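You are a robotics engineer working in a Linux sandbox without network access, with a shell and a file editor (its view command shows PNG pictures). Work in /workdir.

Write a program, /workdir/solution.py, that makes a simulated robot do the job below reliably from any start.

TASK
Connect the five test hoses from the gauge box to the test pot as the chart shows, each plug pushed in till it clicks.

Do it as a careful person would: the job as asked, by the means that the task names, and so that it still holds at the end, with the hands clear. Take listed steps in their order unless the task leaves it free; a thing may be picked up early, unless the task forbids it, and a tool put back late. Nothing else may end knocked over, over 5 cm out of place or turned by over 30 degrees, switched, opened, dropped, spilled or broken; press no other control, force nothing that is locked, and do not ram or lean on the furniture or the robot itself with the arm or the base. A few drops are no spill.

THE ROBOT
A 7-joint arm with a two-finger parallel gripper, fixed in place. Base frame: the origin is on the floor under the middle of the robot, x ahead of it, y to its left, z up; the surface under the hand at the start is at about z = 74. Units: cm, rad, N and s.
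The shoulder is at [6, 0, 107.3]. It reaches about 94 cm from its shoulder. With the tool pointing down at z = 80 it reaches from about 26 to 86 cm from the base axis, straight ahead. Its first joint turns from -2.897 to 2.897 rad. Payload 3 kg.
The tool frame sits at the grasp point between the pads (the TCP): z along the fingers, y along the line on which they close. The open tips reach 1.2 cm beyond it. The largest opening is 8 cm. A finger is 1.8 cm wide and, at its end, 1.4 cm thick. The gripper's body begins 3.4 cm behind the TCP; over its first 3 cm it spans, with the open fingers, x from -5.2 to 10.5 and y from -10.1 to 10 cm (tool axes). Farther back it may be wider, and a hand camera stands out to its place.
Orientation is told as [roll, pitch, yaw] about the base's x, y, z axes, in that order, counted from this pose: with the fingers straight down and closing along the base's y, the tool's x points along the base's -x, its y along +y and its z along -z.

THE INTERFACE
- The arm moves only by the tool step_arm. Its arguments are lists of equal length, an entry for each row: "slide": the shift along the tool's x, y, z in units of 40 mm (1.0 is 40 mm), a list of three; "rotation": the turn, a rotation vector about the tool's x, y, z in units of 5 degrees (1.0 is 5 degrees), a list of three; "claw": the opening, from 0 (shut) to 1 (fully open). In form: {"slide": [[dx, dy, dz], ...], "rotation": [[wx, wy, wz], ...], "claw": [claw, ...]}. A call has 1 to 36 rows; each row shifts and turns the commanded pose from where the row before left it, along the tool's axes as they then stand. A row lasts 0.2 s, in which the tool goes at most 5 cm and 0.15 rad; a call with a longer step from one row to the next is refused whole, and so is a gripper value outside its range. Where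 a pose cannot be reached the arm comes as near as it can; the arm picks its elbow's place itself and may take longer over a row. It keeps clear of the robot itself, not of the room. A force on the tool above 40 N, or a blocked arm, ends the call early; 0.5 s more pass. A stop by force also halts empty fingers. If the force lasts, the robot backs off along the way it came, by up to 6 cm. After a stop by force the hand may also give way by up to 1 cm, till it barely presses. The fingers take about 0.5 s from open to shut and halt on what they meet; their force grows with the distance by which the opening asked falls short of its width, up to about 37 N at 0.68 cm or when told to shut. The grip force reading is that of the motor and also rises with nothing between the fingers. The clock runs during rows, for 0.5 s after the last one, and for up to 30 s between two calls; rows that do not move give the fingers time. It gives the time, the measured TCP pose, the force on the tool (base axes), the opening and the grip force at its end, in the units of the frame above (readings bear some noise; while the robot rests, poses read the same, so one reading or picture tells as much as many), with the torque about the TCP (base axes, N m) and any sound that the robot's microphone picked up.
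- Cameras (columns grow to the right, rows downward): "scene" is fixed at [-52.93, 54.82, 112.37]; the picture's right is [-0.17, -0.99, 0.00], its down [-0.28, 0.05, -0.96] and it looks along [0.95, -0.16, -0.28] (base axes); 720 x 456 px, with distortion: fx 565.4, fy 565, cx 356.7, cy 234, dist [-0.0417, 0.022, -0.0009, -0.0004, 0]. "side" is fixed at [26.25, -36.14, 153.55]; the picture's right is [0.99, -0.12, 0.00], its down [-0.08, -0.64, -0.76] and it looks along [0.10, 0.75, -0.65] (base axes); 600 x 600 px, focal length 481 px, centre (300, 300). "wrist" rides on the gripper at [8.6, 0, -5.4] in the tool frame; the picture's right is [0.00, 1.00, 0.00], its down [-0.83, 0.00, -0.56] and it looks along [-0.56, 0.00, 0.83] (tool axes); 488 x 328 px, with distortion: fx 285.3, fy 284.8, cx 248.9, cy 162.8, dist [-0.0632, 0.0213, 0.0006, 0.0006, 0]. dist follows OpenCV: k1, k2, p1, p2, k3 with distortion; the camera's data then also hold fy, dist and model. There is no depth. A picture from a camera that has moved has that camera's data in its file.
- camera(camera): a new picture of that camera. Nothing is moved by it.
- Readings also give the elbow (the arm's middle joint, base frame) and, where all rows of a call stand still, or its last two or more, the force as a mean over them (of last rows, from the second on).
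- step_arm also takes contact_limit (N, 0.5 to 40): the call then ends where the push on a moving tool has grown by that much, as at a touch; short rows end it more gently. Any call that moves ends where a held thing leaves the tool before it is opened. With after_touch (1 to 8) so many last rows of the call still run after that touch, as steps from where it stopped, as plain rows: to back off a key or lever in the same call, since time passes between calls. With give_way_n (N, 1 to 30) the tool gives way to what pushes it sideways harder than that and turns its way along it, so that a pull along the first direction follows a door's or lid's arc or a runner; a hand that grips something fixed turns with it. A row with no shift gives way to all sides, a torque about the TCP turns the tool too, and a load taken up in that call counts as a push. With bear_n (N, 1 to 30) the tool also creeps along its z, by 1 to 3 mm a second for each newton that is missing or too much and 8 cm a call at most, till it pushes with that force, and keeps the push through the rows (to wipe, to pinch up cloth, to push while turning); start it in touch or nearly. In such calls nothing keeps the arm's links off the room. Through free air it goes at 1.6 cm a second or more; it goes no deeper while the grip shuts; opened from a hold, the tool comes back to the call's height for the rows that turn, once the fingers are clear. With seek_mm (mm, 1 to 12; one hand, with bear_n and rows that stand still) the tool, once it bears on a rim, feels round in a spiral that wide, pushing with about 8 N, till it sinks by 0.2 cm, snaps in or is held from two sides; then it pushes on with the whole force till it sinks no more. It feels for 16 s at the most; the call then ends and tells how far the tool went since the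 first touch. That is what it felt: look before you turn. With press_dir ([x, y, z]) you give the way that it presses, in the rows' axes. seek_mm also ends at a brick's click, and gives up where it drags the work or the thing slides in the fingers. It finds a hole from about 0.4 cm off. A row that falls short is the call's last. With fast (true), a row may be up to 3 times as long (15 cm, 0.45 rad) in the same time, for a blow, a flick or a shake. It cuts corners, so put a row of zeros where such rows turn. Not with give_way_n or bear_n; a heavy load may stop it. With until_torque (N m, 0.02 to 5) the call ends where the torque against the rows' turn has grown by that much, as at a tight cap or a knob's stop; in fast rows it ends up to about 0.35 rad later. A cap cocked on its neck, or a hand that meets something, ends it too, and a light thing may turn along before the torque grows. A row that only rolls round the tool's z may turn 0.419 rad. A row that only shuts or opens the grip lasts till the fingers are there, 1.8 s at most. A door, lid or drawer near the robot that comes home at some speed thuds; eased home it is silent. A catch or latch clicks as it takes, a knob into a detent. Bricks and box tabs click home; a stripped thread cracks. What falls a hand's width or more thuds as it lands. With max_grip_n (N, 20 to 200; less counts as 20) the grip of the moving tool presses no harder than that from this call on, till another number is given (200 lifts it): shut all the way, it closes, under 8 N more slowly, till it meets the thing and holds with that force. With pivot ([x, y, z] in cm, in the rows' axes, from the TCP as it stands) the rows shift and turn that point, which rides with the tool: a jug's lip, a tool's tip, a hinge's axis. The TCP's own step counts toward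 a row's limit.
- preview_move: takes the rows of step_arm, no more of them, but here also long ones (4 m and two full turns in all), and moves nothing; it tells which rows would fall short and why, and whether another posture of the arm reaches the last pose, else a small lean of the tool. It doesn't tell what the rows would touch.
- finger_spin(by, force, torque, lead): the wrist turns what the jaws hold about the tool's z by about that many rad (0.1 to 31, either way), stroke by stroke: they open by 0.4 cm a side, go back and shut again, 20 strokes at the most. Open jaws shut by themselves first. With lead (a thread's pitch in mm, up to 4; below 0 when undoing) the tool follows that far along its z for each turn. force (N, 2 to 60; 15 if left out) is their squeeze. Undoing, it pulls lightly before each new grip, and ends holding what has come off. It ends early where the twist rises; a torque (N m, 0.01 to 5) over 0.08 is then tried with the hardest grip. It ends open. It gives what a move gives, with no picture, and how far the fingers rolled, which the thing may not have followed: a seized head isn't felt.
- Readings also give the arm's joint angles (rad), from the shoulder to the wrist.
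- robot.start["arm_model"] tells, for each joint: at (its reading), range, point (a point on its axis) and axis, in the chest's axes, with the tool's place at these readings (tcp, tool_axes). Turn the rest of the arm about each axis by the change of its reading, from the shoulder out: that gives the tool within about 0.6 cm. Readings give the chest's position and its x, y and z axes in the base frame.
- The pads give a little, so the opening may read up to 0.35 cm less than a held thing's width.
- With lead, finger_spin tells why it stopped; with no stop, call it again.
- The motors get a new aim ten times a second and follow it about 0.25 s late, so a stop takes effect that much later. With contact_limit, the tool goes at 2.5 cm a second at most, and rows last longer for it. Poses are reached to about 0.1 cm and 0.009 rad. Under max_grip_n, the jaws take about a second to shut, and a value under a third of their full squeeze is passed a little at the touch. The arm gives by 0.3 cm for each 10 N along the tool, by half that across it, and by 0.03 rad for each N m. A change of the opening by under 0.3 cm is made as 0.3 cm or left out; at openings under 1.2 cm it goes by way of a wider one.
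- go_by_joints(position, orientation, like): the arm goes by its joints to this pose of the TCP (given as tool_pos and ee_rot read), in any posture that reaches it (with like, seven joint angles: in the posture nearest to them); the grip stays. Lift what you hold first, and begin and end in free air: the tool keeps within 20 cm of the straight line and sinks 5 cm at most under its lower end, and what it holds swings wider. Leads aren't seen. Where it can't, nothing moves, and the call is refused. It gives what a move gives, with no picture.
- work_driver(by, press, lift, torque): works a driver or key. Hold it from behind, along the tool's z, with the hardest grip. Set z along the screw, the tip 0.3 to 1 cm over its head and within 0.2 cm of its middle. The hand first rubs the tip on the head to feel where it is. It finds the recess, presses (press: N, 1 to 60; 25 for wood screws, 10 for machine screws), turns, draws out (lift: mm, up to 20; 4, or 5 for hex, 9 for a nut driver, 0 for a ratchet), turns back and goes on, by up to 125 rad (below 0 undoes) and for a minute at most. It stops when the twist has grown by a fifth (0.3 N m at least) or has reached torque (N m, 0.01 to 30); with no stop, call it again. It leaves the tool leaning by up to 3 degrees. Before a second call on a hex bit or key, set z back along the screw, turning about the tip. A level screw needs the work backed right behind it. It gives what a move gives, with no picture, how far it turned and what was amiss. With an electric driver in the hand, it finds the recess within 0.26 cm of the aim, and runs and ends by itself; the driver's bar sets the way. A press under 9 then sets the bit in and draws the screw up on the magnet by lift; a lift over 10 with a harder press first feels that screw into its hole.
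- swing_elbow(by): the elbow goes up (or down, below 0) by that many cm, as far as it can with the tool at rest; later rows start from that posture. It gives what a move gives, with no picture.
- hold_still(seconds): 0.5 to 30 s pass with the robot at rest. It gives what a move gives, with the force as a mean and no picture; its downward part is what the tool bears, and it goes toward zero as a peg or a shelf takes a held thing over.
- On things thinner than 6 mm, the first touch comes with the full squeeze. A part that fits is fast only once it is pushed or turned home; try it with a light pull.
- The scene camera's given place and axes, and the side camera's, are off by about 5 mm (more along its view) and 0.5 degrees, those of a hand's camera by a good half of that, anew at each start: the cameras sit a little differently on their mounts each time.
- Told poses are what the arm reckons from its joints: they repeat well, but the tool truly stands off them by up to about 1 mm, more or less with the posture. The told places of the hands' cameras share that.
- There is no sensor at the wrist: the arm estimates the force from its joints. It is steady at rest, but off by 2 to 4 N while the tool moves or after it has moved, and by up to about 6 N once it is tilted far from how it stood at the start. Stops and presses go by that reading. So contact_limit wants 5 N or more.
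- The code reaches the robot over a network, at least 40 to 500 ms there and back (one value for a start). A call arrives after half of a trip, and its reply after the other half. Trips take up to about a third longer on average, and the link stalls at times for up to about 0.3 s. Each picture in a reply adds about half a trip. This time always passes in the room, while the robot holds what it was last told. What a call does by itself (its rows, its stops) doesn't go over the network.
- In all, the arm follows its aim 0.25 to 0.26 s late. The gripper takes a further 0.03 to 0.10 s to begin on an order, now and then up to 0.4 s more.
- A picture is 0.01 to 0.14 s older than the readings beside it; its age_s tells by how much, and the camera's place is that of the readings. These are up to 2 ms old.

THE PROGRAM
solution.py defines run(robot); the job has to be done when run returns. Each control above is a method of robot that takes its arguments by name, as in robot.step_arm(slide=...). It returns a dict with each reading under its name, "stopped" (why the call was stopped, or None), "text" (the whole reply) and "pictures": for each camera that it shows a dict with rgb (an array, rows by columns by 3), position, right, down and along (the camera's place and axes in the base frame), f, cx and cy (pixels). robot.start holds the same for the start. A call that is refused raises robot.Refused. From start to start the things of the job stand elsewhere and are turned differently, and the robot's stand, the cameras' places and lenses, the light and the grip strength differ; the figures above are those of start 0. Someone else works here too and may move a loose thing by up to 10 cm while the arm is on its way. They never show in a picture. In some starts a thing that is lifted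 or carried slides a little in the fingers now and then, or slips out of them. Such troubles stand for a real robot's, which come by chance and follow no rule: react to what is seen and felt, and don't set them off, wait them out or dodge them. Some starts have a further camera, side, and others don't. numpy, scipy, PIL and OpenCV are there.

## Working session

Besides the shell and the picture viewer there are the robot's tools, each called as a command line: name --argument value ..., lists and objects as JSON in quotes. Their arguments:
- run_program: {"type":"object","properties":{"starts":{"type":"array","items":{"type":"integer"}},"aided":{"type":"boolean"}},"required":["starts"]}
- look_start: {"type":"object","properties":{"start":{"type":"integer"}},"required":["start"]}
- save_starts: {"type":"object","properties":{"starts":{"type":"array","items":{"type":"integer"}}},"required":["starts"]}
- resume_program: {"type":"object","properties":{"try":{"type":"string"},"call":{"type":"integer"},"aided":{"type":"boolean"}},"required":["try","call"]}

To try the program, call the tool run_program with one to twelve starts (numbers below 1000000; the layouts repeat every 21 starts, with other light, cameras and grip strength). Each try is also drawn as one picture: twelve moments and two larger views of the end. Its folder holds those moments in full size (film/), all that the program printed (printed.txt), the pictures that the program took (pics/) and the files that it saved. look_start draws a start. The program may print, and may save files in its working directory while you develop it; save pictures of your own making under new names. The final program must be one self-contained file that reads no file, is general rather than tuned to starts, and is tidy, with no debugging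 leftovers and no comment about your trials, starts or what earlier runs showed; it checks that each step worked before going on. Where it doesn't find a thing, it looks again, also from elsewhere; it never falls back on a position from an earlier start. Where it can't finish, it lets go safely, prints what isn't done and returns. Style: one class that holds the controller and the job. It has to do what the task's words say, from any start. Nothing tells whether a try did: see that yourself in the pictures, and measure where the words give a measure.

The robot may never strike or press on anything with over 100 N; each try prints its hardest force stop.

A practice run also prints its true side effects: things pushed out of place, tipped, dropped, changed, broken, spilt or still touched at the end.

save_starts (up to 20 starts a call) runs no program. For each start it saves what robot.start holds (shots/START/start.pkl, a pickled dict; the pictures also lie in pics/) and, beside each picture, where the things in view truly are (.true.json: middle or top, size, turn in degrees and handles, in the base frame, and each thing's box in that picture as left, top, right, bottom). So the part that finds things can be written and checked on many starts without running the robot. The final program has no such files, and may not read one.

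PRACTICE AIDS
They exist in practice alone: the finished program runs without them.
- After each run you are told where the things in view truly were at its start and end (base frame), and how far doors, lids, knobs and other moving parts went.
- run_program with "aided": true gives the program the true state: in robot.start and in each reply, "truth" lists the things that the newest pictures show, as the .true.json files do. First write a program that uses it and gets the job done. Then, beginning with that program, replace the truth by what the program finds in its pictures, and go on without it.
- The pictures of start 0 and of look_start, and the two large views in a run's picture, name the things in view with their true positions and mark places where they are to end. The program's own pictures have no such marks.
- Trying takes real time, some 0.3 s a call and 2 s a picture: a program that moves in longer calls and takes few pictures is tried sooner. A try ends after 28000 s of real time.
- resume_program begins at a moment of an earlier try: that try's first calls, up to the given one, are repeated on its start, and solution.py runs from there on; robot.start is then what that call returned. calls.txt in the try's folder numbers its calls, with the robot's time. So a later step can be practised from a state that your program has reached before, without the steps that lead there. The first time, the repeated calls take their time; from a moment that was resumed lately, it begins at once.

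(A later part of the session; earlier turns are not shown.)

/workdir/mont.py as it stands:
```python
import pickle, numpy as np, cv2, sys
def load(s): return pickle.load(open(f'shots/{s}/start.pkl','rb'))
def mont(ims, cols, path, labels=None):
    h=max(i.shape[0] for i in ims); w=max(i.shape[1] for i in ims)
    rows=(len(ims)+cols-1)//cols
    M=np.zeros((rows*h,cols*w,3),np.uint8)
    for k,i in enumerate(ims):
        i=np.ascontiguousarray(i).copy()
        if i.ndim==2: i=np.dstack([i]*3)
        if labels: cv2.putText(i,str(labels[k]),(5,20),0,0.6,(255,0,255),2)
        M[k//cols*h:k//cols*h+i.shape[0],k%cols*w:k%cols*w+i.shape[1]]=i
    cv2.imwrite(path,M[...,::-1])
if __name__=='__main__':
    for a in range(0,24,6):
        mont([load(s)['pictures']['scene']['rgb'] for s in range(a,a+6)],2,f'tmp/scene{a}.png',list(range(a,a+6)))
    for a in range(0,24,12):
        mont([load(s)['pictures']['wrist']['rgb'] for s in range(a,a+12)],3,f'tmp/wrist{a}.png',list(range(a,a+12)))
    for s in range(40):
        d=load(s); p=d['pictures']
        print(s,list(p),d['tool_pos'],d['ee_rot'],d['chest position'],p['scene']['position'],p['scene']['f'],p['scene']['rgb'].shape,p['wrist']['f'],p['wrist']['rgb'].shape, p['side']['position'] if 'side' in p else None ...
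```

```bash
cd /workdir && cat vis.py
```

```text
"""Connects the five test hoses from the gauge box to the test pot as the chart shows.

The wrist camera measures the ports and reads the chart. Then, plug by plug, the robot surveys the
table, takes a plug between its fingers, pushes it into its port until it clicks, and tries it with
a light pull. Lengths are in cm, angles in rad, forces in N; a pose is [x, y, z, yaw, tilt, roll].
"""
import collections
import functools
import itertools
from types import SimpleNamespace as Record

import cv2
import numpy as np
from scipy import ndimage
from scipy.optimize import least_squares, linear_sum_assignment
from scipy.spatial.transform import Rotation

UP = np.array([0.0, 0.0, 1.0])
TABLE = 74.0

# The robot
DOWN = np.diag([-1.0, 1.0, -1.0])
SHOULDER = np.array([6.0, 0.0, 107.3])
CAMERA_PLACE = np.array([8.6, 0.0, -5.4])
CAMERA_TILT = 0.594
CARRY_HEIGHT = TABLE + 8.0
GRIP_OPENING = 2.6
BOX_VIEW = 11.0
ROUNDS = 50

# Turns of the hand (yaw, tilt) about the tip of a plug that sticks in its port
ROCKING = [(0, -0.04), (0, -0.08), (0, -0.12), (0, -0.16), (0, -0.06), (0, 0), (0, 0.05), (0, 0.1), (0, 0.14), (0, 0.04),
           (0, -0.1), (0, 0.1), (0, -0.12), (0, 0.12), (0, 0), (0.08, 0), (-0.08, 0), (0, -0.1), (0, 0.1), (0, 0)]

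# The boxes; solids are opposite corners (inward, leftward, upward) from the foot of a face's middle
TOPS = {"gauge box": 7.65, "test pot": 7.0}
PORT_HEIGHT = 4.2
PITCH = 4.6
RING_RADII = (0.58, 0.95)
BLOCKS = {name: ((0, -12.5, 0), (12, 12.5, top)) for name, top in TOPS.items()}
TOWERS = {"gauge box": ((4, -11.6, 0), (11, 11.6, 13)), "test pot": ((2, -4.2, 0), (10, 4.2, 13))}
BACKGROUND = ((14, -90, 0), (60, 90, 40))

# The hoses; a hue is its middle and half width in degrees, and its least strength
HUES = {"red": (32, 22, 0.45), "yellow": (80, 24, 0.45), "green": (170, 32, 0.30), "blue": (250, 22, 0.38)}
LEAST_COLLAR = {"black": 0.3, "yellow": -1.0}
HOSE_WIDTH = 0.45
PLUG_WIDTH = 1.38
PLUG_RADIUS = 0.75
PLUG_NOSE = 3.05
SEAT_DEPTH = 1.28

# A grid over a plug and its surroundings, and how much its body, collar and boot count
ALONG, ACROSS = (a.ravel() for a in np.meshgrid(np.arange(-3.075, 2.6, 0.15), np.arange(-1.275, 1.3, 0.15)))
BULGE = np.sqrt(np.maximum(PLUG_RADIUS ** 2 - ACROSS ** 2, 0))
PART_WEIGHTS = np.array([0.6, 0.25, 0.15])


def heading(angle):
    return np.array([np.cos(angle), np.sin(angle), 0.0])


def leftward(angle):
    return np.array([-np.sin(angle), np.cos(angle), 0.0])


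def wrap(angle):
    return (angle + np.pi) % (2 * np.pi) - np.pi


def smooth_step(x, low, high):
    return np.clip((x - low) / (high - low), 0, 1)


def blur(image, sigma):
    return cv2.GaussianBlur(np.asarray(image, np.float32), (0, 0), sigma)


def make_view(picture):
    """A picture with its camera model and its white-balanced log colours."""
    log = np.log(blur(picture["rgb"], 0.6) + 6)
    light = log.mean(2)
    grey = (np.ptp(log, axis=2) < 0.25) & (light >= np.median(light))
    white = np.median(log[grey] if grey.any() else log.reshape(-1, 3), axis=0)
    axes = np.array([picture[k] for k in ("right", "down", "along")], float).T
    place = np.array(picture["position"], float)
    return Record(
        rgb=picture["rgb"], log=(log - white).astype(np.float32), told=(place, axes), place=place, axes=axes,
        matrix=np.array([[picture["f"], 0, picture["cx"]], [0, picture.get("fy", picture["f"]), picture["cy"]], [0, 0, 1.0]]),
        dist=np.array(picture.get("dist", np.zeros(5)), float))


def project(view, points):
    """Pixels of base-frame points; those far outside of the picture get (-1000, -1000)."""
    q = (np.asarray(points, float) - view.place) @ view.axes
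    depth = np.maximum(q[..., 2], 1e-3)
    x, y = q[..., 0] / depth, q[..., 1] / depth
    k1, k2, p1, p2, k3 = view.dist
    r2 = np.minimum(x * x + y * y, 4.0)
    gain = 1 + r2 * (k1 + r2 * (k2 + r2 * k3))
    u = x * gain + 2 * p1 * x * y + p2 * (r2 + 2 * x * x)
    v = y * gain + 2 * p2 * x * y + p1 * (r2 + 2 * y * y)
    pixels = np.stack([u, v], -1) * np.diag(view.matrix)[:2] + view.matrix[:2, 2]
    return np.where((r2 < 4.0)[..., None], pixels, -1000.0)


def rays(view, pixels):
    flat = cv2.undistortPoints(np.array(pixels, float).reshape(-1, 1, 2), view.matrix, view.dist)[:, 0]
    out = np.c_[flat, np.ones(len(flat))] @ view.axes.T
    return out / np.linalg.norm(out, axis=1, keepdims=True)


def on_plane(view, pixels, point, normal):
    out = rays(view, pixels)
    return view.place + out * ((point - view.place) @ normal / (out @ normal))[:, None]


def sample(image, pixels, outside=0.0):
    pixels = np.asarray(pixels, np.float32)
    grid = pixels.reshape(-1, pixels.shape[-2], 2)
    out = cv2.remap(image, grid, None, cv2.INTER_LINEAR, borderValue=(outside,) * 4)
    return out.reshape(pixels.shape[:-1] + image.shape[2:])


def yellowness(view):
    return (view.log[..., 0] + view.log[..., 1]) / 2 - view.log[..., 2]


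def port_points(box):
    """The five ports of a box, from left to right as seen from the front."""
    return box.middle + np.outer(np.arange(2, -3, -1) * PITCH, leftward(box.heading))


def find_port_rows(view):
    """Rows of five brass rings in one picture: the best one on blue and the best one on grey."""
    yellow = yellowness(view)
    red = view.log[..., 0] - view.log[..., 1]
    peaks = []
    for size in (2.0, 3.2, 5.0, 8.0):
        spots = blur(yellow, size) - blur(yellow, 2 * size)
        top = spots == ndimage.maximum_filter(spots, int(2 * size) + 3)
        top &= (spots > 0.012) & (blur(red, size) > blur(red, 2 * size))
        peaks.append(np.argwhere(top)[:, ::-1])
    turn = np.linspace(0, 2 * np.pi, 12, endpoint=False)
    level = (TABLE + PORT_HEIGHT) * UP
    best = {}
    for pixels in (p for p in peaks if len(p) >= 2):
        points = on_plane(view, pixels, level, UP)
        points = points[(np.hypot(points[:, 0], points[:, 1]) < 110) & ((points - view.place) @ view.axes[:, 2] > 0)]
        gaps = np.linalg.norm(points[:, None] - points, axis=2)
        for i, j in zip(*np.nonzero(np.triu(np.abs(gaps / (4 * PITCH) - 1) < 0.12))):
            centres = points[i] + np.outer(np.linspace(0, 1, 5), points[j] - points[i])
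            if np.sort(np.linalg.norm(centres[:, None] - points, axis=2).min(1))[-2] > 1.5:
                continue
            along = (points[j] - points[i]) / gaps[i, j]
            inward = np.cross(along, UP)
            inward *= np.sign(inward @ (centres[2] - view.place))
            circle = np.outer(np.cos(turn), along) + np.outer(np.sin(turn), UP)
            ring = project(view, centres[:, None] + 0.75 * circle)
            face = project(view, centres[:, None] + np.outer([-2.0, -1.6, 1.6, 2.0], along))
            hole = project(view, centres[:, None] + 0.1 * circle)
            tint = sample(yellow, face)
            rim = np.percentile(sample(yellow, ring), 30, axis=1) - np.sort(tint, axis=1)[:, -2]
            dark = sample(view.log[..., 0], ring).mean(1) - sample(view.log[..., 0], hole).mean(1)
            score = np.sort(np.minimum(rim, 2 * dark + 0.1))[:2].mean()
            blue = np.median(tint, axis=1) < -0.15
            name = "gauge box" if blue.all() else "test pot"
            if score > 0.04 and blue.all() == blue.any() and (name not in best or score > best[name].score):
                best[name] = Record(middle=centres[2], heading=np.arctan2(inward[1], inward[0]), top=TOPS[name], score=score)
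    return best


def remount(view, mount):
    """Corrects the told place and axes of a wrist picture by the camera's mounting error."""
    place, axes = view.told
    view.place = place + axes @ mount[:3]
    view.axes = axes @ Rotation.from_rotvec(mount[3:]).as_matrix()
    return view


def face_patch(view, image, centre, angle, half_width, half_height, cell):
    """An upright, frontal cut-out of a box's face."""
    right = np.arange(-round(half_width / cell), round(half_width / cell) + 1) * cell
    down = np.arange(-round(half_height / cell), round(half_height / cell) + 1) * cell
    points = centre - right[None, :, None] * leftward(angle) - down[:, None, None] * UP
    return sample(image, project(view, points))


def measure_rings(view, box, search):
    """(port, pixel) of each brass ring that shows whole within search cm of where it is expected."""
    cell, half = 0.04, 1.2
    steps = np.arange(-round(half / cell), round(half / cell) + 1) * cell
    radius = np.hypot(steps[:, None], steps)
    pattern = blur((radius > RING_RADII[0]) & (radius < RING_RADII[1]), 3)
    found = []
    for port, point in enumerate(port_points(box)):
        patch = face_patch(view, yellowness(view), point, box.heading, half + search, half + search, cell)
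        match = cv2.matchTemplate(patch, pattern, cv2.TM_CCOEFF_NORMED)
        row, col = np.unravel_index(match.argmax(), match.shape)
        if match[row, col] < 0.72 or min(row, col) == 0 or max(row, col) == len(match) - 1:
            continue
        peak = lambda a, b, c: 0.5 * (a - c) / min(a - 2 * b + c, -1e-9)
        right = (col + peak(*match[row, col - 1:col + 2]) - len(match) // 2) * cell
        down = (row + peak(*match[row - 1:row + 2, col]) - len(match) // 2) * cell
        found.append((port, project(view, point - right * leftward(box.heading) - down * UP)))
    return found


def adjust_boxes(boxes, sightings):
    """Fits the boxes' poses and the wrist camera's mounting error to all rings seen. Returns the latter."""
    names = list(boxes)
    doubt = np.repeat([0.3, 0.006], 3)

    def errors(x):
        for k, name in enumerate(names):
            boxes[name].middle, boxes[name].heading = np.r_[x[7 + 3 * k:9 + 3 * k], x[6]], x[9 + 3 * k]
        out = [x[:6] / doubt, [(x[6] - TABLE - PORT_HEIGHT) / 0.1]]
        for view, name, rings in sightings:
            ports, pixels = zip(*rings)
            out.append((project(remount(view, x[:6]), port_points(boxes[name])[list(ports)]) - pixels).ravel())
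        return np.concatenate(out)

    start = np.r_[np.zeros(6), TABLE + PORT_HEIGHT, np.ravel([[*boxes[n].middle[:2], boxes[n].heading] for n in names])]
    best = least_squares(errors, start, x_scale="jac").x
    return best[:6], errors(best)[7:]


def top_strip(view, box, turn=0.0, margin=0):
    """The row of signs on a box's top, seen from above at a pixel a millimetre, with a margin of so many pixels."""
    inward, left = (np.arange(low - margin, high + margin) / 10 for low, high in ((4, 32), (-113, 113)))
    angle = box.heading + turn
    points = box.middle + (box.top - PORT_HEIGHT) * UP + inward[:, None, None] * heading(angle) + left[:, None] * leftward(angle)
    strip = blur(sample(view.log[..., 0], project(view, points)), 1)
    return strip - cv2.blur(strip, (41, 1))


def follow_box(view, box):
    """Finds a box again by the signs on its top: how well they match, and its middle and heading."""
    def match(turn, margin=120):
        strip, own = top_strip(view, box, turn, margin), (box.signs ** 2).sum()
        ink = cv2.matchTemplate(strip ** 2, np.ones_like(box.signs), cv2.TM_CCORR)
        scores = cv2.matchTemplate(strip, box.signs, cv2.TM_CCORR) / np.sqrt(own * np.maximum(ink, own))
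        inward, left = (np.array(np.unravel_index(scores.argmax(), scores.shape)) - margin) / 10
        angle = box.heading + turn
        return Record(score=scores.max(), turn=turn, heading=angle, middle=box.middle + inward * heading(angle) + left * leftward(angle))

    rough = max(map(match, np.linspace(-0.48, 0.48, 25)), key=lambda found: found.score)
    return max(map(match, rough.turn + np.linspace(-0.024, 0.024, 13)), key=lambda found: found.score)


def colour_maps(view):
    """How surely each pixel shows each of the hoses' colours; brass counts as yellow."""
    red, green, blue = np.moveaxis(view.log, -1, 0)
    u, v = (red - green) / 2 ** 0.5, (red + green - 2 * blue) / 6 ** 0.5
    strength, hue = np.hypot(u, v), np.arctan2(v, u)
    maps = {}
    for name, (middle, width, least) in HUES.items():
        off = np.abs(np.degrees(wrap(hue - np.radians(middle))))
        maps[name] = smooth_step(strength, 0.6 * least, 1.4 * least) * smooth_step(-off, -width - 6, -width + 6)
    light = view.log.max(2)
    around = blur(cv2.morphologyEx(light, cv2.MORPH_CLOSE, np.ones((61, 61))), 5)
    limit = np.minimum(around - 0.55, -0.65)
    maps["black"] = smooth_step(limit - light, -0.15, 0.15) * smooth_step(-strength, -0.35, -0.2)
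    return {name: image.astype(np.float32) for name, image in maps.items()}


def glyph(ink):
    """The largest blot of a cut-out, scaled to a standard size, with zero mean and unit norm."""
    low, high = np.percentile(ink, [30, 98])
    ink = smooth_step(ink, low, high + 1e-3)
    labels, count = ndimage.label(ink > 0.5)
    if count == 0:
        return np.zeros(16 * 24)
    frame = ndimage.find_objects(labels)[np.bincount(labels.ravel())[1:].argmax()]
    out = blur(cv2.resize(ink[frame].astype(np.float32), (16, 24), interpolation=cv2.INTER_AREA), 1).ravel()
    out -= out.mean()
    return out / (np.linalg.norm(out) + 1e-9)


def port_labels(view, box):
    """The signs printed over the ports of a box."""
    out = []
    for point in port_points(box):
        patch = face_patch(view, view.log[..., 0], point + 2.0 * UP, box.heading, 1.3, 0.85, 0.04)
        out.append(glyph(np.abs(np.exp(patch) - np.median(np.exp(patch)))))
    return np.array(out)


def straight_bars(image):
    """The two ends of each long, straight, evenly wide blot."""
    labels, _ = ndimage.label(image > 0.5)
    for label in np.nonzero(np.bincount(labels.ravel())[1:] > 120)[0] + 1:
        pixels = np.argwhere(labels == label)[:, ::-1]
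        spread, axes = np.linalg.eigh(np.cov(pixels.T))
        width, length = np.sqrt(12 * spread)
        if 8 * width < length < 40 * width and len(pixels) > 0.8 * width * length:
            along = (pixels - pixels.mean(0)) @ axes[:, 1]
            yield pixels.mean(0) + np.outer([along.min(), along.max()], axes[:, 1])


def read_chart(view, angle, labels):
    """{colour: {box: port}} by matching the signs at the ends of the chart's bars to the port labels, or None."""
    grid = np.array([(end, row) for row in range(5) for end in range(2)], float)
    for bars in itertools.product(*(straight_bars(image) for image in view.maps.values())):
        bars = [sorted(ends, key=lambda end: -rays(view, end)[0] @ leftward(angle)) for ends in bars]
        order = np.argsort([-rays(view, ends)[:, 2].sum() for ends in bars])
        ends = np.array(bars)[order].reshape(-1, 2)
        warp, _ = cv2.findHomography(grid, ends)
        if warp is None or np.abs(cv2.perspectiveTransform(grid[None], warp)[0] - ends).max() > 4:
            continue
        chart = {list(view.maps)[k]: {} for k in order}
        for name, span in (("gauge box", (-0.22, -0.02)), ("test pot", (1.02, 1.22))):
            cells = [np.dstack(np.meshgrid(np.linspace(*span, 48), row + np.linspace(-0.6, 0.45, 48))) for row in range(5)]
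            signs = [glyph(-np.exp(sample(view.log[..., 1], cv2.perspectiveTransform(cell, warp)))) for cell in cells]
            likeness = np.array(signs) @ labels[name].T
            rows, ports = linear_sum_assignment(-likeness)
            if likeness[rows, ports].min() < 0.5 or (likeness.argmax(1) != ports).sum() > 1:
                return None
            for ends, port in zip(chart.values(), ports):
                ends[name] = int(port)
        return chart
    return None


def contrast(inside, outside):
    return inside / inside.sum() - outside / outside.sum()


@functools.lru_cache
def plug_pattern(colour):
    """Weights over a plug's surface and surroundings for its body, its brass collar and its black boot."""
    boot = (ALONG < -2.1) & (np.abs(ACROSS) < 0.45)
    body = (ALONG > -2.1) & (ALONG < 0.9) & (np.abs(ACROSS) < PLUG_RADIUS)
    collar = (ALONG > 0.9) & (ALONG < 1.8) & (np.abs(ACROSS) < PLUG_RADIUS)
    if colour == "yellow":
        body = body | collar
    return [(colour, contrast(body, ~(body | boot) & (ALONG > -2.7))),
            ("yellow", contrast(collar, ~(body | collar) & (ALONG > 0.3))),
            ("black", contrast(boot, ~(body | boot) & (ALONG < -1.5)))]


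def plug_likeness(view, colour, centres, axes):
    """How well body, collar and boot show for plugs with these centres and directions, each up to 1."""
    centres, axes = np.broadcast_arrays(np.atleast_2d(centres), np.atleast_2d(axes))
    side = np.cross(axes, view.place - centres)
    side /= np.linalg.norm(side, axis=1, keepdims=True)
    frames = np.stack([axes, side, np.cross(side, axes)], 1)
    pixels = project(view, centres[:, None] + np.c_[ALONG, ACROSS, BULGE] @ frames)
    return np.stack([sample(view.maps[name], pixels) @ weights for name, weights in plug_pattern(colour)], 1)


def fit_plug(views, colour, centre, angle, lift=True):
    """The plug near the given pose that fits the views best; with lift, its ends may be off the table."""
    def pose(x):
        slope = (x[:, 4] - x[:, 3]) / 3
        axes = np.c_[np.cos(x[:, 2] / 2), np.sin(x[:, 2] / 2), slope] / np.hypot(1, slope)[:, None]
        return np.c_[x[:, :2], TABLE + PLUG_RADIUS + (x[:, 3] + x[:, 4]) / 2], axes

    def likeness(x):
        return np.mean([plug_likeness(view, colour, *pose(x)) for view in views], axis=0)

    moves = np.array([[1, 0, 0, 0, 0], [0, 1, 0, 0, 0], [0, 0, 1, 0, 0], [0, 0, 0, 1, 0], [0, 0, 0, 0, 1], [0, 0, 0, 1, 1.0]])
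    sight = np.mean([view.place for view in views], axis=0) - centre
    moves[3:, :2] = np.outer([0.5, 0.5, 1], sight[:2] / sight[2])
    moves = moves[:6 if lift else 3]
    moves = np.r_[np.zeros((1, 5)), moves, -moves]
    height = centre[2] - TABLE - PLUG_RADIUS
    best, step = np.array([centre[0], centre[1], 2 * angle, height, height]), 0.4
    while step > 0.02:
        trials = best + step * moves
        trials[:, 3:] = np.maximum(trials[:, 3:], 0)
        winner = (likeness(trials) @ PART_WEIGHTS).argmax()
        best, step = trials[winner], step if winner else step / 2
    (centre,), (axis,) = pose(best[None])
    parts = likeness(best[None])[0]
    return Record(colour=colour, centre=centre, axis=axis, heading=wrap(best[2] / 2), parts=parts, score=parts @ PART_WEIGHTS)


def find_plugs(view, colour, strictness=1.0):
    """The plugs of one colour that lie in view; with less strictness, partly hidden ones too."""
    cell, level = 0.25, TABLE + PLUG_RADIUS
    steps = np.arange(-48, 48, cell)
    floor = np.dstack([*np.meshgrid(view.place[0] + steps, view.place[1] + steps), np.full((len(steps),) * 2, level)])
    thick = blur(sample(view.maps[colour], project(view, floor)), 0.5 / cell)
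    turns, shifts = (a.ravel() for a in np.meshgrid(np.linspace(-np.pi, np.pi, 18, endpoint=False), [-0.4, 0.4, 1.2]))
    axes = np.c_[np.cos(turns), np.sin(turns), 0 * turns]
    found = []
    for spot in floor[(thick > 0.55) & (thick < 0.995) & (thick == ndimage.maximum_filter(thick, 7))]:
        centres = spot + shifts[:, None] * axes
        parts = plug_likeness(view, colour, centres, axes)
        best = (parts @ PART_WEIGHTS).argmax()
        if parts[best, 0] > 0.25:
            found.append(max((fit_plug([view], colour, centres[best], turns[best] + flip, lift=False) for flip in (0, np.pi)),
                             key=lambda plug: plug.score))
    least = strictness * np.array([0.5, 0.45, LEAST_COLLAR.get(colour, 0.12)])
    return [plug for plug in found if np.all(np.r_[plug.score, plug.parts[:2]] > least)]


def hose_likeness(views, colour, points):
    """How surely the hose shows at these points on the table, in the view that shows it best."""
    return np.max([sample(view.maps[colour], project(view, points)) for view in views], axis=0)


def trace_hose(views, plug, angle, length=28):
    """Points a centimetre apart along the hose behind a plug with this heading, each with its own heading."""
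    point = plug.centre - 3.3 * heading(angle)
    point[2] = TABLE + 0.5
    bends = np.linspace(-0.6, 0.6, 17)
    trace = []
    while len(trace) < length:
        ways = np.array([heading(angle + bend) for bend in bends])
        for reach in (0.6, 2.8, 5.0):
            seen = hose_likeness(views, plug.colour, point - ways[:, None] * (reach + np.linspace(0, 2.2, 12))[:, None]).mean(1)
            best = (blur(seen[None], 1)[0] - 0.1 * np.abs(bends)).argmax()
            if seen[best] >= 0.2:
                break
        else:
            break
        point, angle = point - ways[best], angle + bends[best]
        trace.append((point, angle))
    return trace


def flood_hose(views, colour, floor, start):
    """Points on a hose over a floor grid of 0.25 cm, each with its heading and its distance along the hose from a start."""
    disc = cv2.getStructuringElement(cv2.MORPH_ELLIPSE, (9, 9))
    shown = hose_likeness(views, colour, floor) > 0.5
    band = cv2.dilate(shown.astype(np.uint8), disc)
    reached = (np.linalg.norm((floor - start)[..., :2], axis=2) < 3).astype(np.uint8)
    distance = np.zeros(shown.shape)
    for step in range(3, 70):
        reached = cv2.dilate(reached, disc) & band
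        distance[(reached > 0) & (distance == 0)] = step
    points, distances = floor[shown & (distance > 0)], distance[shown & (distance > 0)]
    for point, far in zip(points[::8], distances[::8]):
        near = np.linalg.norm(points - point, axis=1) < 1.5
        middle = points[near].mean(0)
        onward = distances[near] @ (points[near] - middle)
        yield middle, np.arctan2(onward[1], onward[0]), far


def fit_hose(views, colour, point, angle):
    """The middle and heading of the piece of hose near a point, and how well it shows."""
    shift, turn, lift = (a.ravel() for a in np.meshgrid(np.arange(-2, 2.1, 0.15), np.linspace(-0.5, 0.5, 9), np.arange(0.3, 3, 0.4)))
    middles = np.r_[point[:2], TABLE] + np.outer(shift, leftward(angle)) + np.outer(lift, UP)
    along = np.c_[np.cos(angle + turn), np.sin(angle + turn), 0 * turn]
    line = middles[:, None] + along[:, None] * np.linspace(-1.5, 1.5, 9)[:, None]
    side = np.cross(UP, along)[:, None]
    scores = np.min([sum(weight * hose_likeness([view], colour, line + offset * side).mean(1)
                         for offset, weight in ((-0.55, -0.5), (-0.12, 0.5), (0.12, 0.5), (0.55, -0.5))) for view in views], axis=0)
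    best = (scores - 0.03 * lift - 0.03 * np.abs(shift)).argmax()
    return middles[best], angle + turn[best], scores[best]


def hide(view, corners):
    """Blanks a convex solid out of a view's colour maps."""
    pixels = project(view, np.concatenate([corners + share * (corners[:, None] - corners) for share in (0, 0.25, 0.5)]).reshape(-1, 3))
    pixels = pixels[pixels[:, 0] > -999]
    if len(pixels) > 2:
        outline = cv2.convexHull(np.round(pixels).astype(np.int32))
        for image in view.maps.values():
            cv2.fillConvexPoly(image, outline, 0)
```

```bash
cd /workdir && cat dev.py && cat t19.py && cat lg2.sh lr.sh sm.py
```

```text
import pickle, traceback, time
STD={'stopped','text','time_s','tool_pos','ee_rot','ft_force','moment','opening','grasp_force','joint angles','elbow',"joints allow a turn about the tool's z of",'chest position','chest axes','truth','pictures','mean force','stops so far','arm_model'}
T0=time.time()
TWIST=False; RESUME=[]; CAP=1900; RNG=np.random.default_rng()
LOG=open('log.txt','w')
import builtins
def log(*a): builtins.print(*a,file=LOG,flush=True)
def rnd(x,n=2): return np.round(np.array(x,float),n).tolist()
class Spy:
    def __init__(s,robot): s.r=robot; s.start=robot.start; s.Refused=robot.Refused; s.n=0; s.truth=robot.start.get('truth',[]); s.t=0; s.pics=0
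    def step_arm(s,**k):
        r=s.r.step_arm(**k); s.n+=1; s.t=r['time_s']; s.truth=r.get('truth',s.truth)
        o={a:b for a,b in k.items() if a not in('slide','rotation','claw','press_dir')}
        log(f"    #{s.n} t{r['time_s']} n{len(k['slide'])}",o or '',r['tool_pos'],'F',r['ft_force'],'op',r['opening'],'J',rnd(r['joint angles'],1),r['stopped'] or '',{a:b for a,b in r.items() if a not in STD} or '')
        return r
    def go_by_joints(s,**k):
        try: r=s.r.go_by_joints(**k)
        except Exception as e: log('  REFUSED',e); raise
        s.n+=1; s.t=r['time_s']; log(f"    #{s.n} t{r['time_s']} by joints",r['tool_pos'],'J',rnd(r['joint angles'],1),r['stopped'] or ''); return r
    def swing_elbow(s,**k):
        r=s.r.swing_elbow(**k); s.n+=1; log('    swing',rnd(r['joint angles'],1)); return r
    def camera(s,**k):
        r=s.r.camera(**k); s.n+=1; s.pics+=1; s.truth=r.get('truth',s.truth); log(f'    #{s.n} picture {s.pics}'); return r
def true_plug(job,colour,near):
    T=[t for t in job.robot.truth if t['name']==colour+' hose plug']
    return min(T,key=lambda t:np.linalg.norm(t['centre']-near)) if T else None
class Dev(HoseJob):
    def prepare(s):
        for blob in RESUME:
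            import base64,zlib
            S=pickle.loads(zlib.decompress(base64.b64decode(blob)))
            if np.linalg.norm(s.position-S['pos'])<0.5:
                s.boxes={k:Record(**{a:(np.array(b,np.float32 if a=='signs' else float) if isinstance(b,list) else b) for a,b in v.items()}) for k,v in S['boxes'].items()}
                s.mount=np.array(S['mount']); s.chart=S['chart']; s.seated=S['seated']; s.snagged=S['snagged']; s.opening=2.4; s.cap=s.robot.start['time_s']+S['more']; return
        super().prepare()
    def inspect(s,plug):
        plug,views=super().inspect(plug)
        t=true_plug(s,plug.colour,plug.centre); e=''
        if t:
            d=plug.centre-t['centre']; h=np.radians(t['yaw']+90)
            e=f"ERR {rnd([d@heading(h),d@leftward(h),d[2]],1)} yaw {np.degrees(wrap(plug.heading-h)):.0f} tilt {t['tilt']}"
        log(f"  PLUG {plug.colour} at {rnd(s.on_bench(plug.centre),0)} z{plug.centre[2]:.2f} h{np.degrees(wrap(plug.heading-s.bench.heading)):.0f} pitch {np.degrees(np.arcsin(plug.axis[2])):.0f} sc {plug.score:.2f}",e)
        return plug,views
    def take(s,grip):
        log(f"  TAKE at {rnd(s.on_bench(grip.pose[:3]),0)} z{grip.pose[2]:.1f} yaw {np.degrees(wrap(grip.pose[3]-s.bench.heading)):.0f} tilt {grip.pose[4]:.2f}{' roll' if grip.pose[5] else ''} op {grip.opening:.1f} cost {grip.cost:.1f}",f"lead {grip.lead:.2f} cl {grip.clutter:.2f}" if hasattr(grip,'lean') else f"{'BODY' if grip.width>1 else 'HOSE'} {grip.behind}")
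        super().take(grip)
    def carry(s,grip,name):
        if grip.colour in s.snagged: log('  WIDE')
        super().carry(grip,name); colour=grip.colour
        if not s.robot.truth: return
        s.picture(); t=true_plug(s,colour,s.position)
        if t:
            h=s.boxes[name].heading; goal=s.seat_pose(grip,name,-1.6)[:3]; d=t['centre']-(s.port(colour,name)+(-1.6-PLUG_NOSE)*heading(h))-(s.position-goal); e=s.position-goal
            log(f"  HELD {colour} off {rnd([d@heading(h),d@leftward(h),d[2]],1)} yaw {np.degrees(wrap(np.radians(t['yaw']+90)-h)):.0f} tilt {t['tilt']} drift {rnd([e@heading(h),e@leftward(h),e[2]],1)}")
    def free_place(s,colour,point,views):
        p=super().free_place(colour,point,views); log(f"{'    ' if point[2]>78 else '  '}TO {rnd(p,0)}"); return p
    def pick_up(s,grip,views):
        if TWIST and s.span(grip.colour)>28 and s.setbacks[grip.colour]<1:
            d=RNG.choice([-0.12,-0.08,0.08,0.12]); pose=grip.pose+np.r_[0,0,0,0,d,0]
            if in_reach(pose) and s.clearance([pose],grip.opening)>0.3: grip.pose=pose; log(f'  TWIST {d}')
        super().pick_up(grip,views)
        if np.linalg.norm(s.position-grip.pose[:3])>1: log('  BACKOUT')
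    def connect(s,plug,name,views):
        if not name: log('  ASIDE')
        return super().connect(plug,name,views)
    def let_go(s):
        n=s.robot.n; super().let_go()
        if s.robot.n-n>3: log(f'  HOOKED {s.robot.n-n}')
    def hose_grips(s,plug,views):
        log(f"  PULL {plug.colour} plug {rnd(s.on_bench(plug.centre),0)} h{np.degrees(wrap(plug.heading-s.bench.heading)):.0f}")
        return super().hose_grips(plug,views)
    def haul_in(s,rough):
        log(f"  HAUL {rough.colour} slack {rough.slack} behind {rough.behind}"); return super().haul_in(rough)
    def drag(s,grip,goal,turn):
        log(f"    DRAG to {rnd(s.on_bench(goal),0)}"); n=len(s.misses); super().drag(grip,goal,turn)
        if len(s.misses)>n: log('  STUCK')
    def check_box(s,name):
        global follow_box
        f=follow_box; hist=[]; n=len(s.seated)
        def spy(view,box):
            r=f(view,box); hist.append(f"{r.score:.2f}/{np.abs(port_points(r)-port_points(box)).max():.2f} free {[p for p,_ in measure_rings(view,box,0.4)]}"); return r
        follow_box=spy
        try: ok=super().check_box(name); return ok
        finally: follow_box=f; log('   BOX' if len(hist)==1 and n==len(s.seated) else '  BOXCHANGE',name,*hist,'seated',sorted(s.chart[c][b] for c,b in s.seated if b==name),'pic',s.robot.pics)
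    def survey(s):
        log(f'WORK t{s.robot.t} real {time.time()-T0:.0f} cpu {time.process_time():.0f} pic {s.robot.pics}')
        if s.robot.t>CAP or s.robot.t>getattr(s,'cap',9999): raise KeyError('dev time cap')
        v=super().survey(); p=s.loose
        log(f"   SURVEY views {len(v)}",' '.join(f"{q.colour[:3]}({s.on_bench(q.centre)[0]:.0f},{s.on_bench(q.centre)[1]:.0f},{np.degrees(wrap(q.heading-s.bench.heading)):.0f})" for q in sorted(p,key=lambda q:-s.on_bench(q.centre)[1])))
        return v
    def push_home(s,grip,name):
        colour=grip.colour; f=heading(s.boxes[name].heading); m=s.seat_pose(grip,name,0); F=s.force; hist=[]; mv=s.move
        def move(*a,**k):
            r=mv(*a,**k); hist.append(f"{'S' if 'seek_mm' in k else ''}{(s.position-m[:3])@f:.2f}/{(F-s.force)@f:.0f}{'r%.0f'%np.degrees(s.pose[4]-m[4]) if abs(s.pose[4]-m[4])>0.025 else ''}{'*' if 'heard' in s.reply else ''}"); return r
        s.move=move
        try: super().push_home(grip,name)
        finally: del s.move; d=s.position-m[:3]; log('  PUSH',colour,name,' '.join(hist),'side/up',rnd([d@leftward(s.boxes[name].heading),d[2]]))
real=builtins.print
def print(*a): log('  PRINT',*a)
def run(robot):
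    j=Dev(Spy(robot))
    try: j.run()
    except Exception: log(traceback.format_exc()); real(traceback.format_exc()[-300:])
    log('END',len(j.seated),'t',j.robot.t,dict(j.setbacks))
    real('seated',len(j.seated),'t',j.robot.t)
    pickle.dump(dict(boxes=j.boxes,mount=j.mount,bench=j.bench,chart=j.chart,seated=j.seated),open('state.pkl','wb'))
from off import *
import sys
def course(views,plug):
    """Points along a loose plug and the first 20 cm of its hose, half a centimetre apart, with their headings."""
    trace=[(plug.centre-b*plug.axis,plug.heading) for b in np.arange(-1,3.5)]+trace_hose(views,plug,plug.heading,18)
    return trace
def narrowest(views,colour,parts):
    """The least width that a hose shows along these parts of it."""
    view=min(views,key=lambda view:np.abs(project(view,parts[0][0])/view.matrix[:2,2]-1).max())
    pts=np.array([[p+a*heading(h)+x*leftward(h) for x in np.arange(-0.7,0.75,0.1)] for p,h in parts for a in (-0.5,-0.25,0,0.25)])
    return 0.1*sample(view.maps[colour],project(view,pts)).sum(1).min()
def crossings(j,views):
    C=[course(views,p) for p in j.loose]; out=[]
    for (a,ca),(b,cb) in itertools.combinations(zip(j.loose,C),2):
        if a.colour==b.colour: continue
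        D=np.linalg.norm(np.array([p[:2] for p,_ in ca])[:,None]-[p[:2] for p,_ in cb],axis=2)
        if D.min()>0.9: continue
        ia=[i for i in np.nonzero(D.min(1)<1.2)[0] if i not in (3,4)]; ib=[i for i in np.nonzero(D.min(0)<1.2)[0] if i not in (3,4)]
        if not ia or not ib: out.append('?'); continue
        wa=narrowest(views,a.colour,[ca[i] for i in ia]); wb=narrowest(views,b.colour,[cb[i] for i in ib])
        if wa<wb: a,b,wa,wb,ia,ib=b,a,wb,wa,ib,ia
        out.append(f'{tag(j,a)}@{ia[0]}/{tag(j,b)}@{ib[0]} {wa:.2f}/{wb:.2f}')
    return out
for a in sys.argv[1:]:
    run,ks=a.split(':'); o=Off('*'+run)
    for k in ks.split(','):
        v=o.at(int(k)); F=crossings(o.j,v[:3])
        if F: print(f'L{int(run[-3:])%21}',run[-3:],k,'; '.join(F))
# compact log: run [width] [first round] [last round]
grep -v '^    ' runs/$1/log.txt | grep -v '^   BOX\|^  HELD' | sed -e 's/ real .* pic / p/' -e 's/ERR.*//' -e 's/ side.up.*//' -e 's/Trying again: [a-z]* hose: //' -e 's/\.0\([],]\)/\1/g' -e 's/, /,/g' -e 's/ z74.75 / /' -e 's/ pitch 0 / /' -e 's/TAKE at \[[^]]*\] z75.[45] /TAKE /' -e 's/ op [0-9.]* cost [0-9.]*//' -e 's/ cl 0.00//' -e 's/ lead [0-9.]*//' -e 's/ tilt 0.12//' -e 's/ tilt 0.05//'| awk '/^WORK/{printf "\n%d %s",k++,$3; next} /SURVEY/{sub(/ *SURVEY views/,""); printf "%s",$0; next} /PUSH/{printf " |PUSH %s %s",$3,$(NF-2); next} {sub(/^ +/,""); printf " |%s",$0}' | sed -n "$((${3:-0}+2)),$((${4:-99}+2))p" | cut -c1-${2:-400}
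# full log of one round: run round [from pattern]
awk -v r=$2 '/^WORK/{k++} k==r+1' runs/$1/log.txt | sed -n "/${3:-WORK}/,\$p" | sed -e "s/'contact_limit'/cl/" -e 's/ J \[[^]]*\]//' -e 's/, /,/g' | cut -c1-${4:-200}
# one short line per run: each round in a word
import glob,sys,re
for d in sorted(glob.glob(f'runs/{sys.argv[1]}*')):
    T=open(d+'/log.txt').read(); out=[]
    for k,r in enumerate(T.split('WORK')[1:]):
        w=''
        m=re.search(r'  PUSH (\w+) (\w)(.*)',r); p=re.search(r'  PULL (\w+)',r); q=re.search(r'  PLUG (\w+)',r)
        if m: w=m[1][:3]+m[2].upper()+('s' if ' S' in m[3] else '')+('~' if re.search(r'\dr',m[3]) else '')
        elif p: w='pull-'+p[1][:3]
        elif q: w=q[1][:3]
        for key,t in (('ASIDE','A'),('HAUL','haul'),('STUCK','S'),('TWIST','t'),('BACKOUT','b'),('HOOKED','H'),('BOXCHANGE','X'),("'pop'",'P'),('passed its limit','F')):
            if key in r: w+='.'+t
        e=re.search(r'PRINT (?:Trying again: )?(?:\w+ hose: )?(.*)',r)
        if e: w+='!'+'_'.join(e[1].replace('the ','').split()[:4])
        out.append((f'{k}:' if k%5==0 or '!' in w or 'pull' in w else '')+w)
    print(d[-3:],' '.join(out),'|',(re.search(r'END (\d+ t \S+)',T) or [0,''])[1])
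```

```bash
cd /workdir && for b in 014 015 016 017 018 019; do python sm.py $b; done | awk '{L=$1%21; if (L==2||L==4||L==7) print "L" L, $0}' | cut -c1-420
```

```text
L4 130 0:pull-red!fingers_didn't_get_hold 1:pull-red!fingers_didn't_get_hold 2:pull-red!hose_doesn't_show_where 3:pull-red.H 4:pull-red!hose_doesn't_show_where 5: | 8 t 1272.1
L2 149 0:yelG blaG yelT greGs greT 5:bluT 6:pull-bla blaT redT redGs~ 10:bluG | 10 t 697.8
L4 151 0:yelG blaG 2:pull-gre greG yelT 5:greT blaTs redT 8:pull-red.H.P redG 10:.X 11:pull-red 12:pull-red.H 13:pull-blu bluT 15:redTs~ bluG | 10 t 1059.2
L7 154 0:yelT blaG yelG greG greT 5:blaT redT redG 8:pull-blu bluT 10:bluG | 10 t 784.9
L4 172 0:yelG blaG 2:pull-gre greG 4:pull-yel 5:yelT greTs blaT redT 9:pull-red.H.P 10:redG .X 12:pull-red redT 14:pull-blu 15:bluT bluG | 10 t 973.4
L7 175 0:yelT blaG yelG greGs greT 5:blaTs~ redT redG 8:pull-blu bluT 10:bluG~ | 10 t 826.4
L4 193 0:yelG 1:pull-gre.A blaG greG yelT 5:greT blaT redT 8:pull-red.H 9:pull-red 10:pull-blu bluT 12:pull-red.H 13:pull-red redG 15:bluG | 10 t 932.8
L2 212 0:yelG blaG yelT greG greT 5:bluT 6:pull-bla blaT 8:pull-red bluG 10:red!plug_is_no_longer 11:pull-red 12:!neither_plug_nor_its 13:!neither_plug_nor_its 14:!neither_plug_nor_its 15:pull-red.S 16:pull-red.S 17:pull-red.S 18:pull-red.S 19:pull-red.S 20:pull-red.S 21:pull-red.S 22:pull-red.S 23:pull-red.S 24:pull-red.S 25:!neither_plug_nor_its 26:!neither_plug_nor_its 27:!neither_plug_nor_its 28:!neither_plug_nor
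L4 214 0:yelG 1:pull-gre.A blaG greG 4:pull-yel 5:yelT greT blaT redT 9:pull-red 10:pull-red redG 12:pull-blu bluT bluG | 10 t 900.5
L4 235 0:yelG 1:pull-gre.A blaG greG yelTs 5:greT blaTs~ redT 8:pull-red.S.H.P 9:pull-red 10:pull-red.b redG .X redT 14:pull-blu 15:bluT bluG | 10 t 1048.2
```

```bash
cd /workdir && for b in 016 017 018 019; do python sm.py $b; done | awk '{L=$1%21; printf "L%d:%s:%s:%d ", L, $1, $(NF-2), $NF}' | tr ' ' '\n' | sort -t: -k1.2n | tr '\n' ' '
```

```text
L0:147:9:1542 L0:168:8:1868 L0:189:9:1600 L0:210:10:805 L0:231:10:881 L0:252:10:914 L1:169:10:1147 L1:190:10:845 L2:149:10:697 L2:212:8:1930 L3:150:10:712 L3:192:10:710 L4:151:10:1059 L4:172:10:973 L4:193:10:932 L4:214:10:900 L4:235:10:1048 L5:173:10:763 L5:194:10:822 L6:174:10:860 L6:195:10:849 L7:154:10:784 L7:175:10:826 L8:155:10:953 L8:218:10:854 L9:177:10:1128 L9:198:10:821 L10:178:10:779 L10:199:9:1625 L10:220:10:835 L10:241:10:1050 L11:158:10:744 L11:221:10:779 L12:159:10:887 L13:181:10:739 L13:202:10:767 L14:182:10:635 L14:203:10:745 L15:183:10:681 L16:163:10:958 L17:164:10:760 L17:227:10:912 L18:186:10:896 L18:207:10:873 L19:166:10:825 L19:229:10:1852 L20:167:10:901 L20:209:10:794 
```

```bash
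cd /workdir && sh lg2.sh 019_start212 330 0 12; echo; sh lg2.sh 016_start149 330 5 10; echo; sh lg2.sh 019_start235 330 0 16
```

```text
0 p9 3 red(-9,35,22) red(-7,27,21) bla(-7,23,-1) bla(-7,11,2) yel(-12,7,-21) yel(-16,-4,-19) gre(-17,-10,3) gre(-17,-22,2) blu(0,-31,-10) blu(-1,-39,-10) |PLUG yellow at [-12,6] h-20 sc 0.88  |TAKE yaw -20 |PUSH gauge 1.13/12*
1 p15 3 red(-9,35,23) red(-7,27,18) bla(-7,24,5) bla(-7,11,2) yel(-10,-1,-38) gre(-17,-10,3) gre(-17,-22,3) blu(0,-31,-10) blu(-1,-39,-10) |PLUG black at [-7,11] h2 sc 0.83  |TAKE yaw 2 |PUSH gauge 1.13/14*
2 p21 3 red(-9,35,26) red(-7,27,42) bla(-6,24,27) yel(-10,-1,-39) gre(-17,-10,1) gre(-17,-22,2) blu(0,-31,-10) blu(-1,-39,-10) |PLUG yellow at [-10,-1] h-38 sc 0.88  |TAKE yaw -27 |PUSH test 0.97/14*
3 p27 3 red(-9,34,26) red(-7,27,47) bla(-6,24,26) gre(-17,-10,2) gre(-17,-22,2) blu(0,-31,-10) blu(-1,-39,-11) |PLUG green at [-17,-22] h3 sc 0.86  |TAKE yaw 3 |PUSH gauge 1.28/11*
4 p33 3 red(-9,35,27) red(-7,27,45) bla(-6,24,27) gre(-11,-7,-47) blu(0,-31,-10) blu(-1,-39,-11) |PLUG green at [-10,-7] h-47 sc 0.87  |TAKE yaw -47 |PUSH test 1.18/14*
5 p39 3 red(-9,35,26) red(-7,27,45) bla(-6,24,25) blu(0,-31,-10) blu(-1,-39,-10) |PLUG blue at [0,-31] h-9 sc 0.88  |TAKE yaw 25 tilt 0.20 |PUSH test 0.97/15*
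6 p45 3 red(-9,35,27) red(-7,27,45) bla(-6,24,27) blu(-1,-39,-10) |PLUG black at [-6,24] h25 sc 0.75  |PULL black plug [-6,24] h27 |TO [-18,24] |TAKE yaw 41 HOSE 7
7 p53 3 red(-15,31,62) red(-20,27,63) bla(-18,19,26) blu(-1,-39,-11) |PLUG black at [-18,19] h27 sc 0.85  |TAKE yaw 27 |PUSH test 1.23/17*
8 p59 3 red(-16,17,79) red(-18,15,85) blu(-1,-39,-11) |PLUG red at [-18,15] h87 sc 0.71  |PULL red plug [-18,15] h85 |TAKE yaw 47 BODY 1.2 |TO [-18,26]
9 p65 9 red(-31,15,104) blu(-1,-39,-10) |PLUG blue at [-1,-39] h-10 sc 0.88  |TAKE yaw -10 |PUSH gauge 1.27/12*
10 p77 8 red(-30,15,102) |PLUG red at [-31,12] z76.58 h103 pitch 51 sc 0.28  |PRINT the plug is no longer where it was seen.
11 p90 8 red(-31,15,105) |PLUG red at [-31,12] z76.56 h107 pitch 50 sc 0.29  |PULL red plug [-31,15] h105 |TO [-18,18] |TAKE yaw 173 HOSE 9
12 p103 9  |PRINT Trying again: neither the plug nor its hose can be gripped.

5 p44 3 red(-10,34,27) red(-7,27,46) bla(-7,24,27) blu(0,-31,-9) blu(-1,-39,-11) |PLUG blue at [1,-31] h-9 sc 0.88  |TAKE yaw 25 tilt 0.20 |PUSH test 1.15/11*
6 p51 3 red(-10,34,27) red(-7,27,47) bla(-7,24,27) blu(-1,-39,-11) |PLUG black at [-7,24] h26 sc 0.78  |PULL black plug [-7,24] h27 |TAKE at [-13,21] z75.6 yaw 42 tilt 0.25 HOSE 7 |TO [-18,24]
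7 p59 3 red(-18,29,61) red(-18,26,49) bla(-18,20,37) blu(-1,-39,-12) |PLUG black at [-18,20] h37 sc 0.79  |TAKE yaw 37 tilt 0.20 cl 0.01 |PUSH test 1.15/11*
8 p66 3 red(-20,19,89) red(-15,17,73) blu(-1,-39,-11) |PLUG red at [-15,17] h73 sc 0.83  |TAKE yaw 73 tilt 0.20 cl 0.01 |PUSH test 1.19/10*
9 p73 3 red(-19,10,87) blu(-1,-39,-11) |PLUG red at [-19,10] h87 sc 0.85  |TAKE yaw 87 |PUSH gauge 1.30/22r-2*
10 p80 3 blu(-1,-39,-11) |PLUG blue at [-1,-39] h-10 sc 0.88  |TAKE yaw -10 |PUSH gauge 1.23/11* |END 10 t 697.8 {'yellow': 0,'black': 0,'green': 0,'blue': 0,'red': 0}

0 p9 3 red(-11,37,24) red(-9,29,20) bla(-10,23,-11) bla(-9,12,-9) yel(-8,5,9) gre(-13,-1,-20) yel(-6,-6,12) gre(-17,-12,-23) blu(6,-31,-10) blu(5,-38,-10) |PLUG yellow at [-8,5] h9 sc 0.88  |TAKE yaw 9 |PUSH gauge 1.10/11*
1 p15 3 red(-11,37,23) red(-9,29,20) bla(-10,23,-10) bla(-9,12,-7) gre(-12,1,-27) yel(-6,-4,-39) gre(-17,-12,-34) blu(6,-31,-10) blu(5,-39,-10) |ASIDE |PLUG green at [-12,1] h-20 sc 0.84  |PULL green plug [-12,1] h-27 |TAKE yaw -43 BODY 1.2 |TO [-18,-4]
2 p20 3 red(-11,37,23) red(-9,29,20) bla(-10,24,-10) bla(-9,12,-8) gre(-17,-4,-5) yel(-8,-5,-50) gre(-18,-12,10) blu(6,-31,-10) blu(5,-39,-10) |PLUG black at [-9,12] h-8 sc 0.84  |TAKE yaw -8 |PUSH gauge 1.09/12*
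3 p26 3 red(-11,37,34) red(-9,29,50) bla(-7,24,22) yel(-10,-2,-40) gre(-17,-4,-5) gre(-18,-12,10) blu(6,-31,-10) blu(5,-39,-9) |PLUG green at [-17,-4] h-5 sc 0.86  |TAKE yaw -5 |PUSH gauge 1.26/13*
4 p32 3 red(-11,37,33) red(-9,29,50) bla(-7,24,22) yel(-10,-2,-40) gre(-17,-12,-62) blu(6,-31,-10) blu(5,-38,-10) |PLUG yellow at [-10,-2] h-40 sc 0.88  |TAKE yaw -5 |PUSH test 0.69/12*
5 p38 3 red(-11,37,33) red(-9,29,50) bla(-7,24,22) gre(-17,-12,-62) blu(6,-31,-10) blu(5,-39,-9) |PLUG green at [-17,-12] h-61 sc 0.86  |TAKE yaw -61 |PUSH test 1.32/12*
6 p44 3 red(-11,37,33) red(-9,29,51) bla(-7,24,22) blu(6,-31,-10) blu(5,-38,-10) |PLUG black at [-7,24] h21 sc 0.82  |TAKE yaw -13 |PUSH test 0.85/17r-3*
7 p50 3 red(-16,22,81) red(-10,20,80) blu(6,-31,-10) blu(5,-39,-10) |PLUG red at [-16,23] h81 sc 0.84  |TAKE yaw 104 |PUSH test 0.82/10*
8 p56 3 red(-13,8,83) blu(6,-31,-10) blu(5,-38,-9) |PLUG red at [-13,8] h85 sc 0.65  |PULL red plug [-13,8] h83 |TO [-18,17] |TAKE yaw 56 HOSE 20 |HOOKED 6 |STUCK
9 p64 3 red(-10,-5,-59) blu(6,-31,-10) blu(5,-38,-10) |PLUG red at [-10,-5] h-56 sc 0.70  |PULL red plug [-10,-5] h-59 |TAKE at [-10,-5] z75.7 yaw -96 roll BODY -0.2 |TO [-18,7]
10 p70 3 red(-17,8,-45) blu(6,-31,-9) blu(5,-38,-10) |PLUG red at [-17,8] h-45 sc 0.86  |PULL red plug [-17,8] h-45 |TAKE yaw -5 BODY 1.2 |BACKOUT |TO [-18,18]
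11 p76 3 red(-18,18,17) blu(6,-31,-10) blu(5,-38,-10) |PLUG red at [-18,18] h15 sc 0.87  |TAKE yaw 15 |PUSH gauge 1.06/12*
12 p82 3 blu(6,-31,-10) blu(5,-38,-10) |BOXCHANGE test pot 0.94/0.10 free [1,4] seated [0,2,3] pic 86
13 p86 3 red(-17,-4,-79) blu(6,-31,-10) blu(5,-39,-10) |PLUG red at [-17,-4] h-79 sc 0.86  |TAKE yaw -79 cl 0.03 |PUSH test 1.32/11*
14 p92 3 blu(6,-31,-10) blu(5,-38,-10) |PULL blue plug [6,-31] h-10 |TO [-12,-31] |TAKE at [0,-29] z75.6 yaw 26 tilt 0.25 HOSE 5.5
15 p98 3 blu(-10,-25,52) blu(4,-38,8) |PLUG blue at [-10,-25] h52 sc 0.85  |TAKE yaw 52 |PUSH test 1.13/13*
16 p104 3 blu(5,-38,5) |PLUG blue at [4,-38] h7 sc 0.82  |TAKE yaw 7 tilt 0.28 |PUSH gauge 1.13/12* |END 10 t 1048.2 {'yellow': 0,'green': 0,'black': 0,'red': 0,'blue': 0}
```

```bash
cd /workdir && python top.py 019_start212:0,6,7,8,9,10 && cat top.py | head -40
```

```text
# top view stitched from the wide survey pictures: run:round ...
from off import *
from mont import mont
import sys
def top(j,views,s=5.2):
    f,l=np.meshgrid(np.arange(14,-34,-1/s),np.arange(50,-50,-1/s),indexing='ij')
    o,ax=box_frame(j.bench); P=o+np.dstack([f,l,0*f+0.4])@ax
    best=np.full(f.shape,9.); out=np.zeros(f.shape+(3,),np.uint8)
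    for v in views[:3]:
        px=project(v,P); r=np.abs(px/v.matrix[:2,2]-1); e=np.where(r.max(2)<1,r[...,0],8)
        im=sample(v.rgb,px); m=e<best; out[m]=im[m]; best=np.minimum(best,e)
    return out
if __name__=='__main__':
    ims=[];tags=[]
    for a in sys.argv[1:]:
        run,ks=a.split(':'); o=Off('*'+run)
        for k in ks.split(','):
            v=o.at(int(k)); ims.append(top(o.j,v)); tags.append(f'{run[-3:]} L{int(run[-3:])%21} r{k}')
    mont(ims,3,'tmp/a.png',tags)
```

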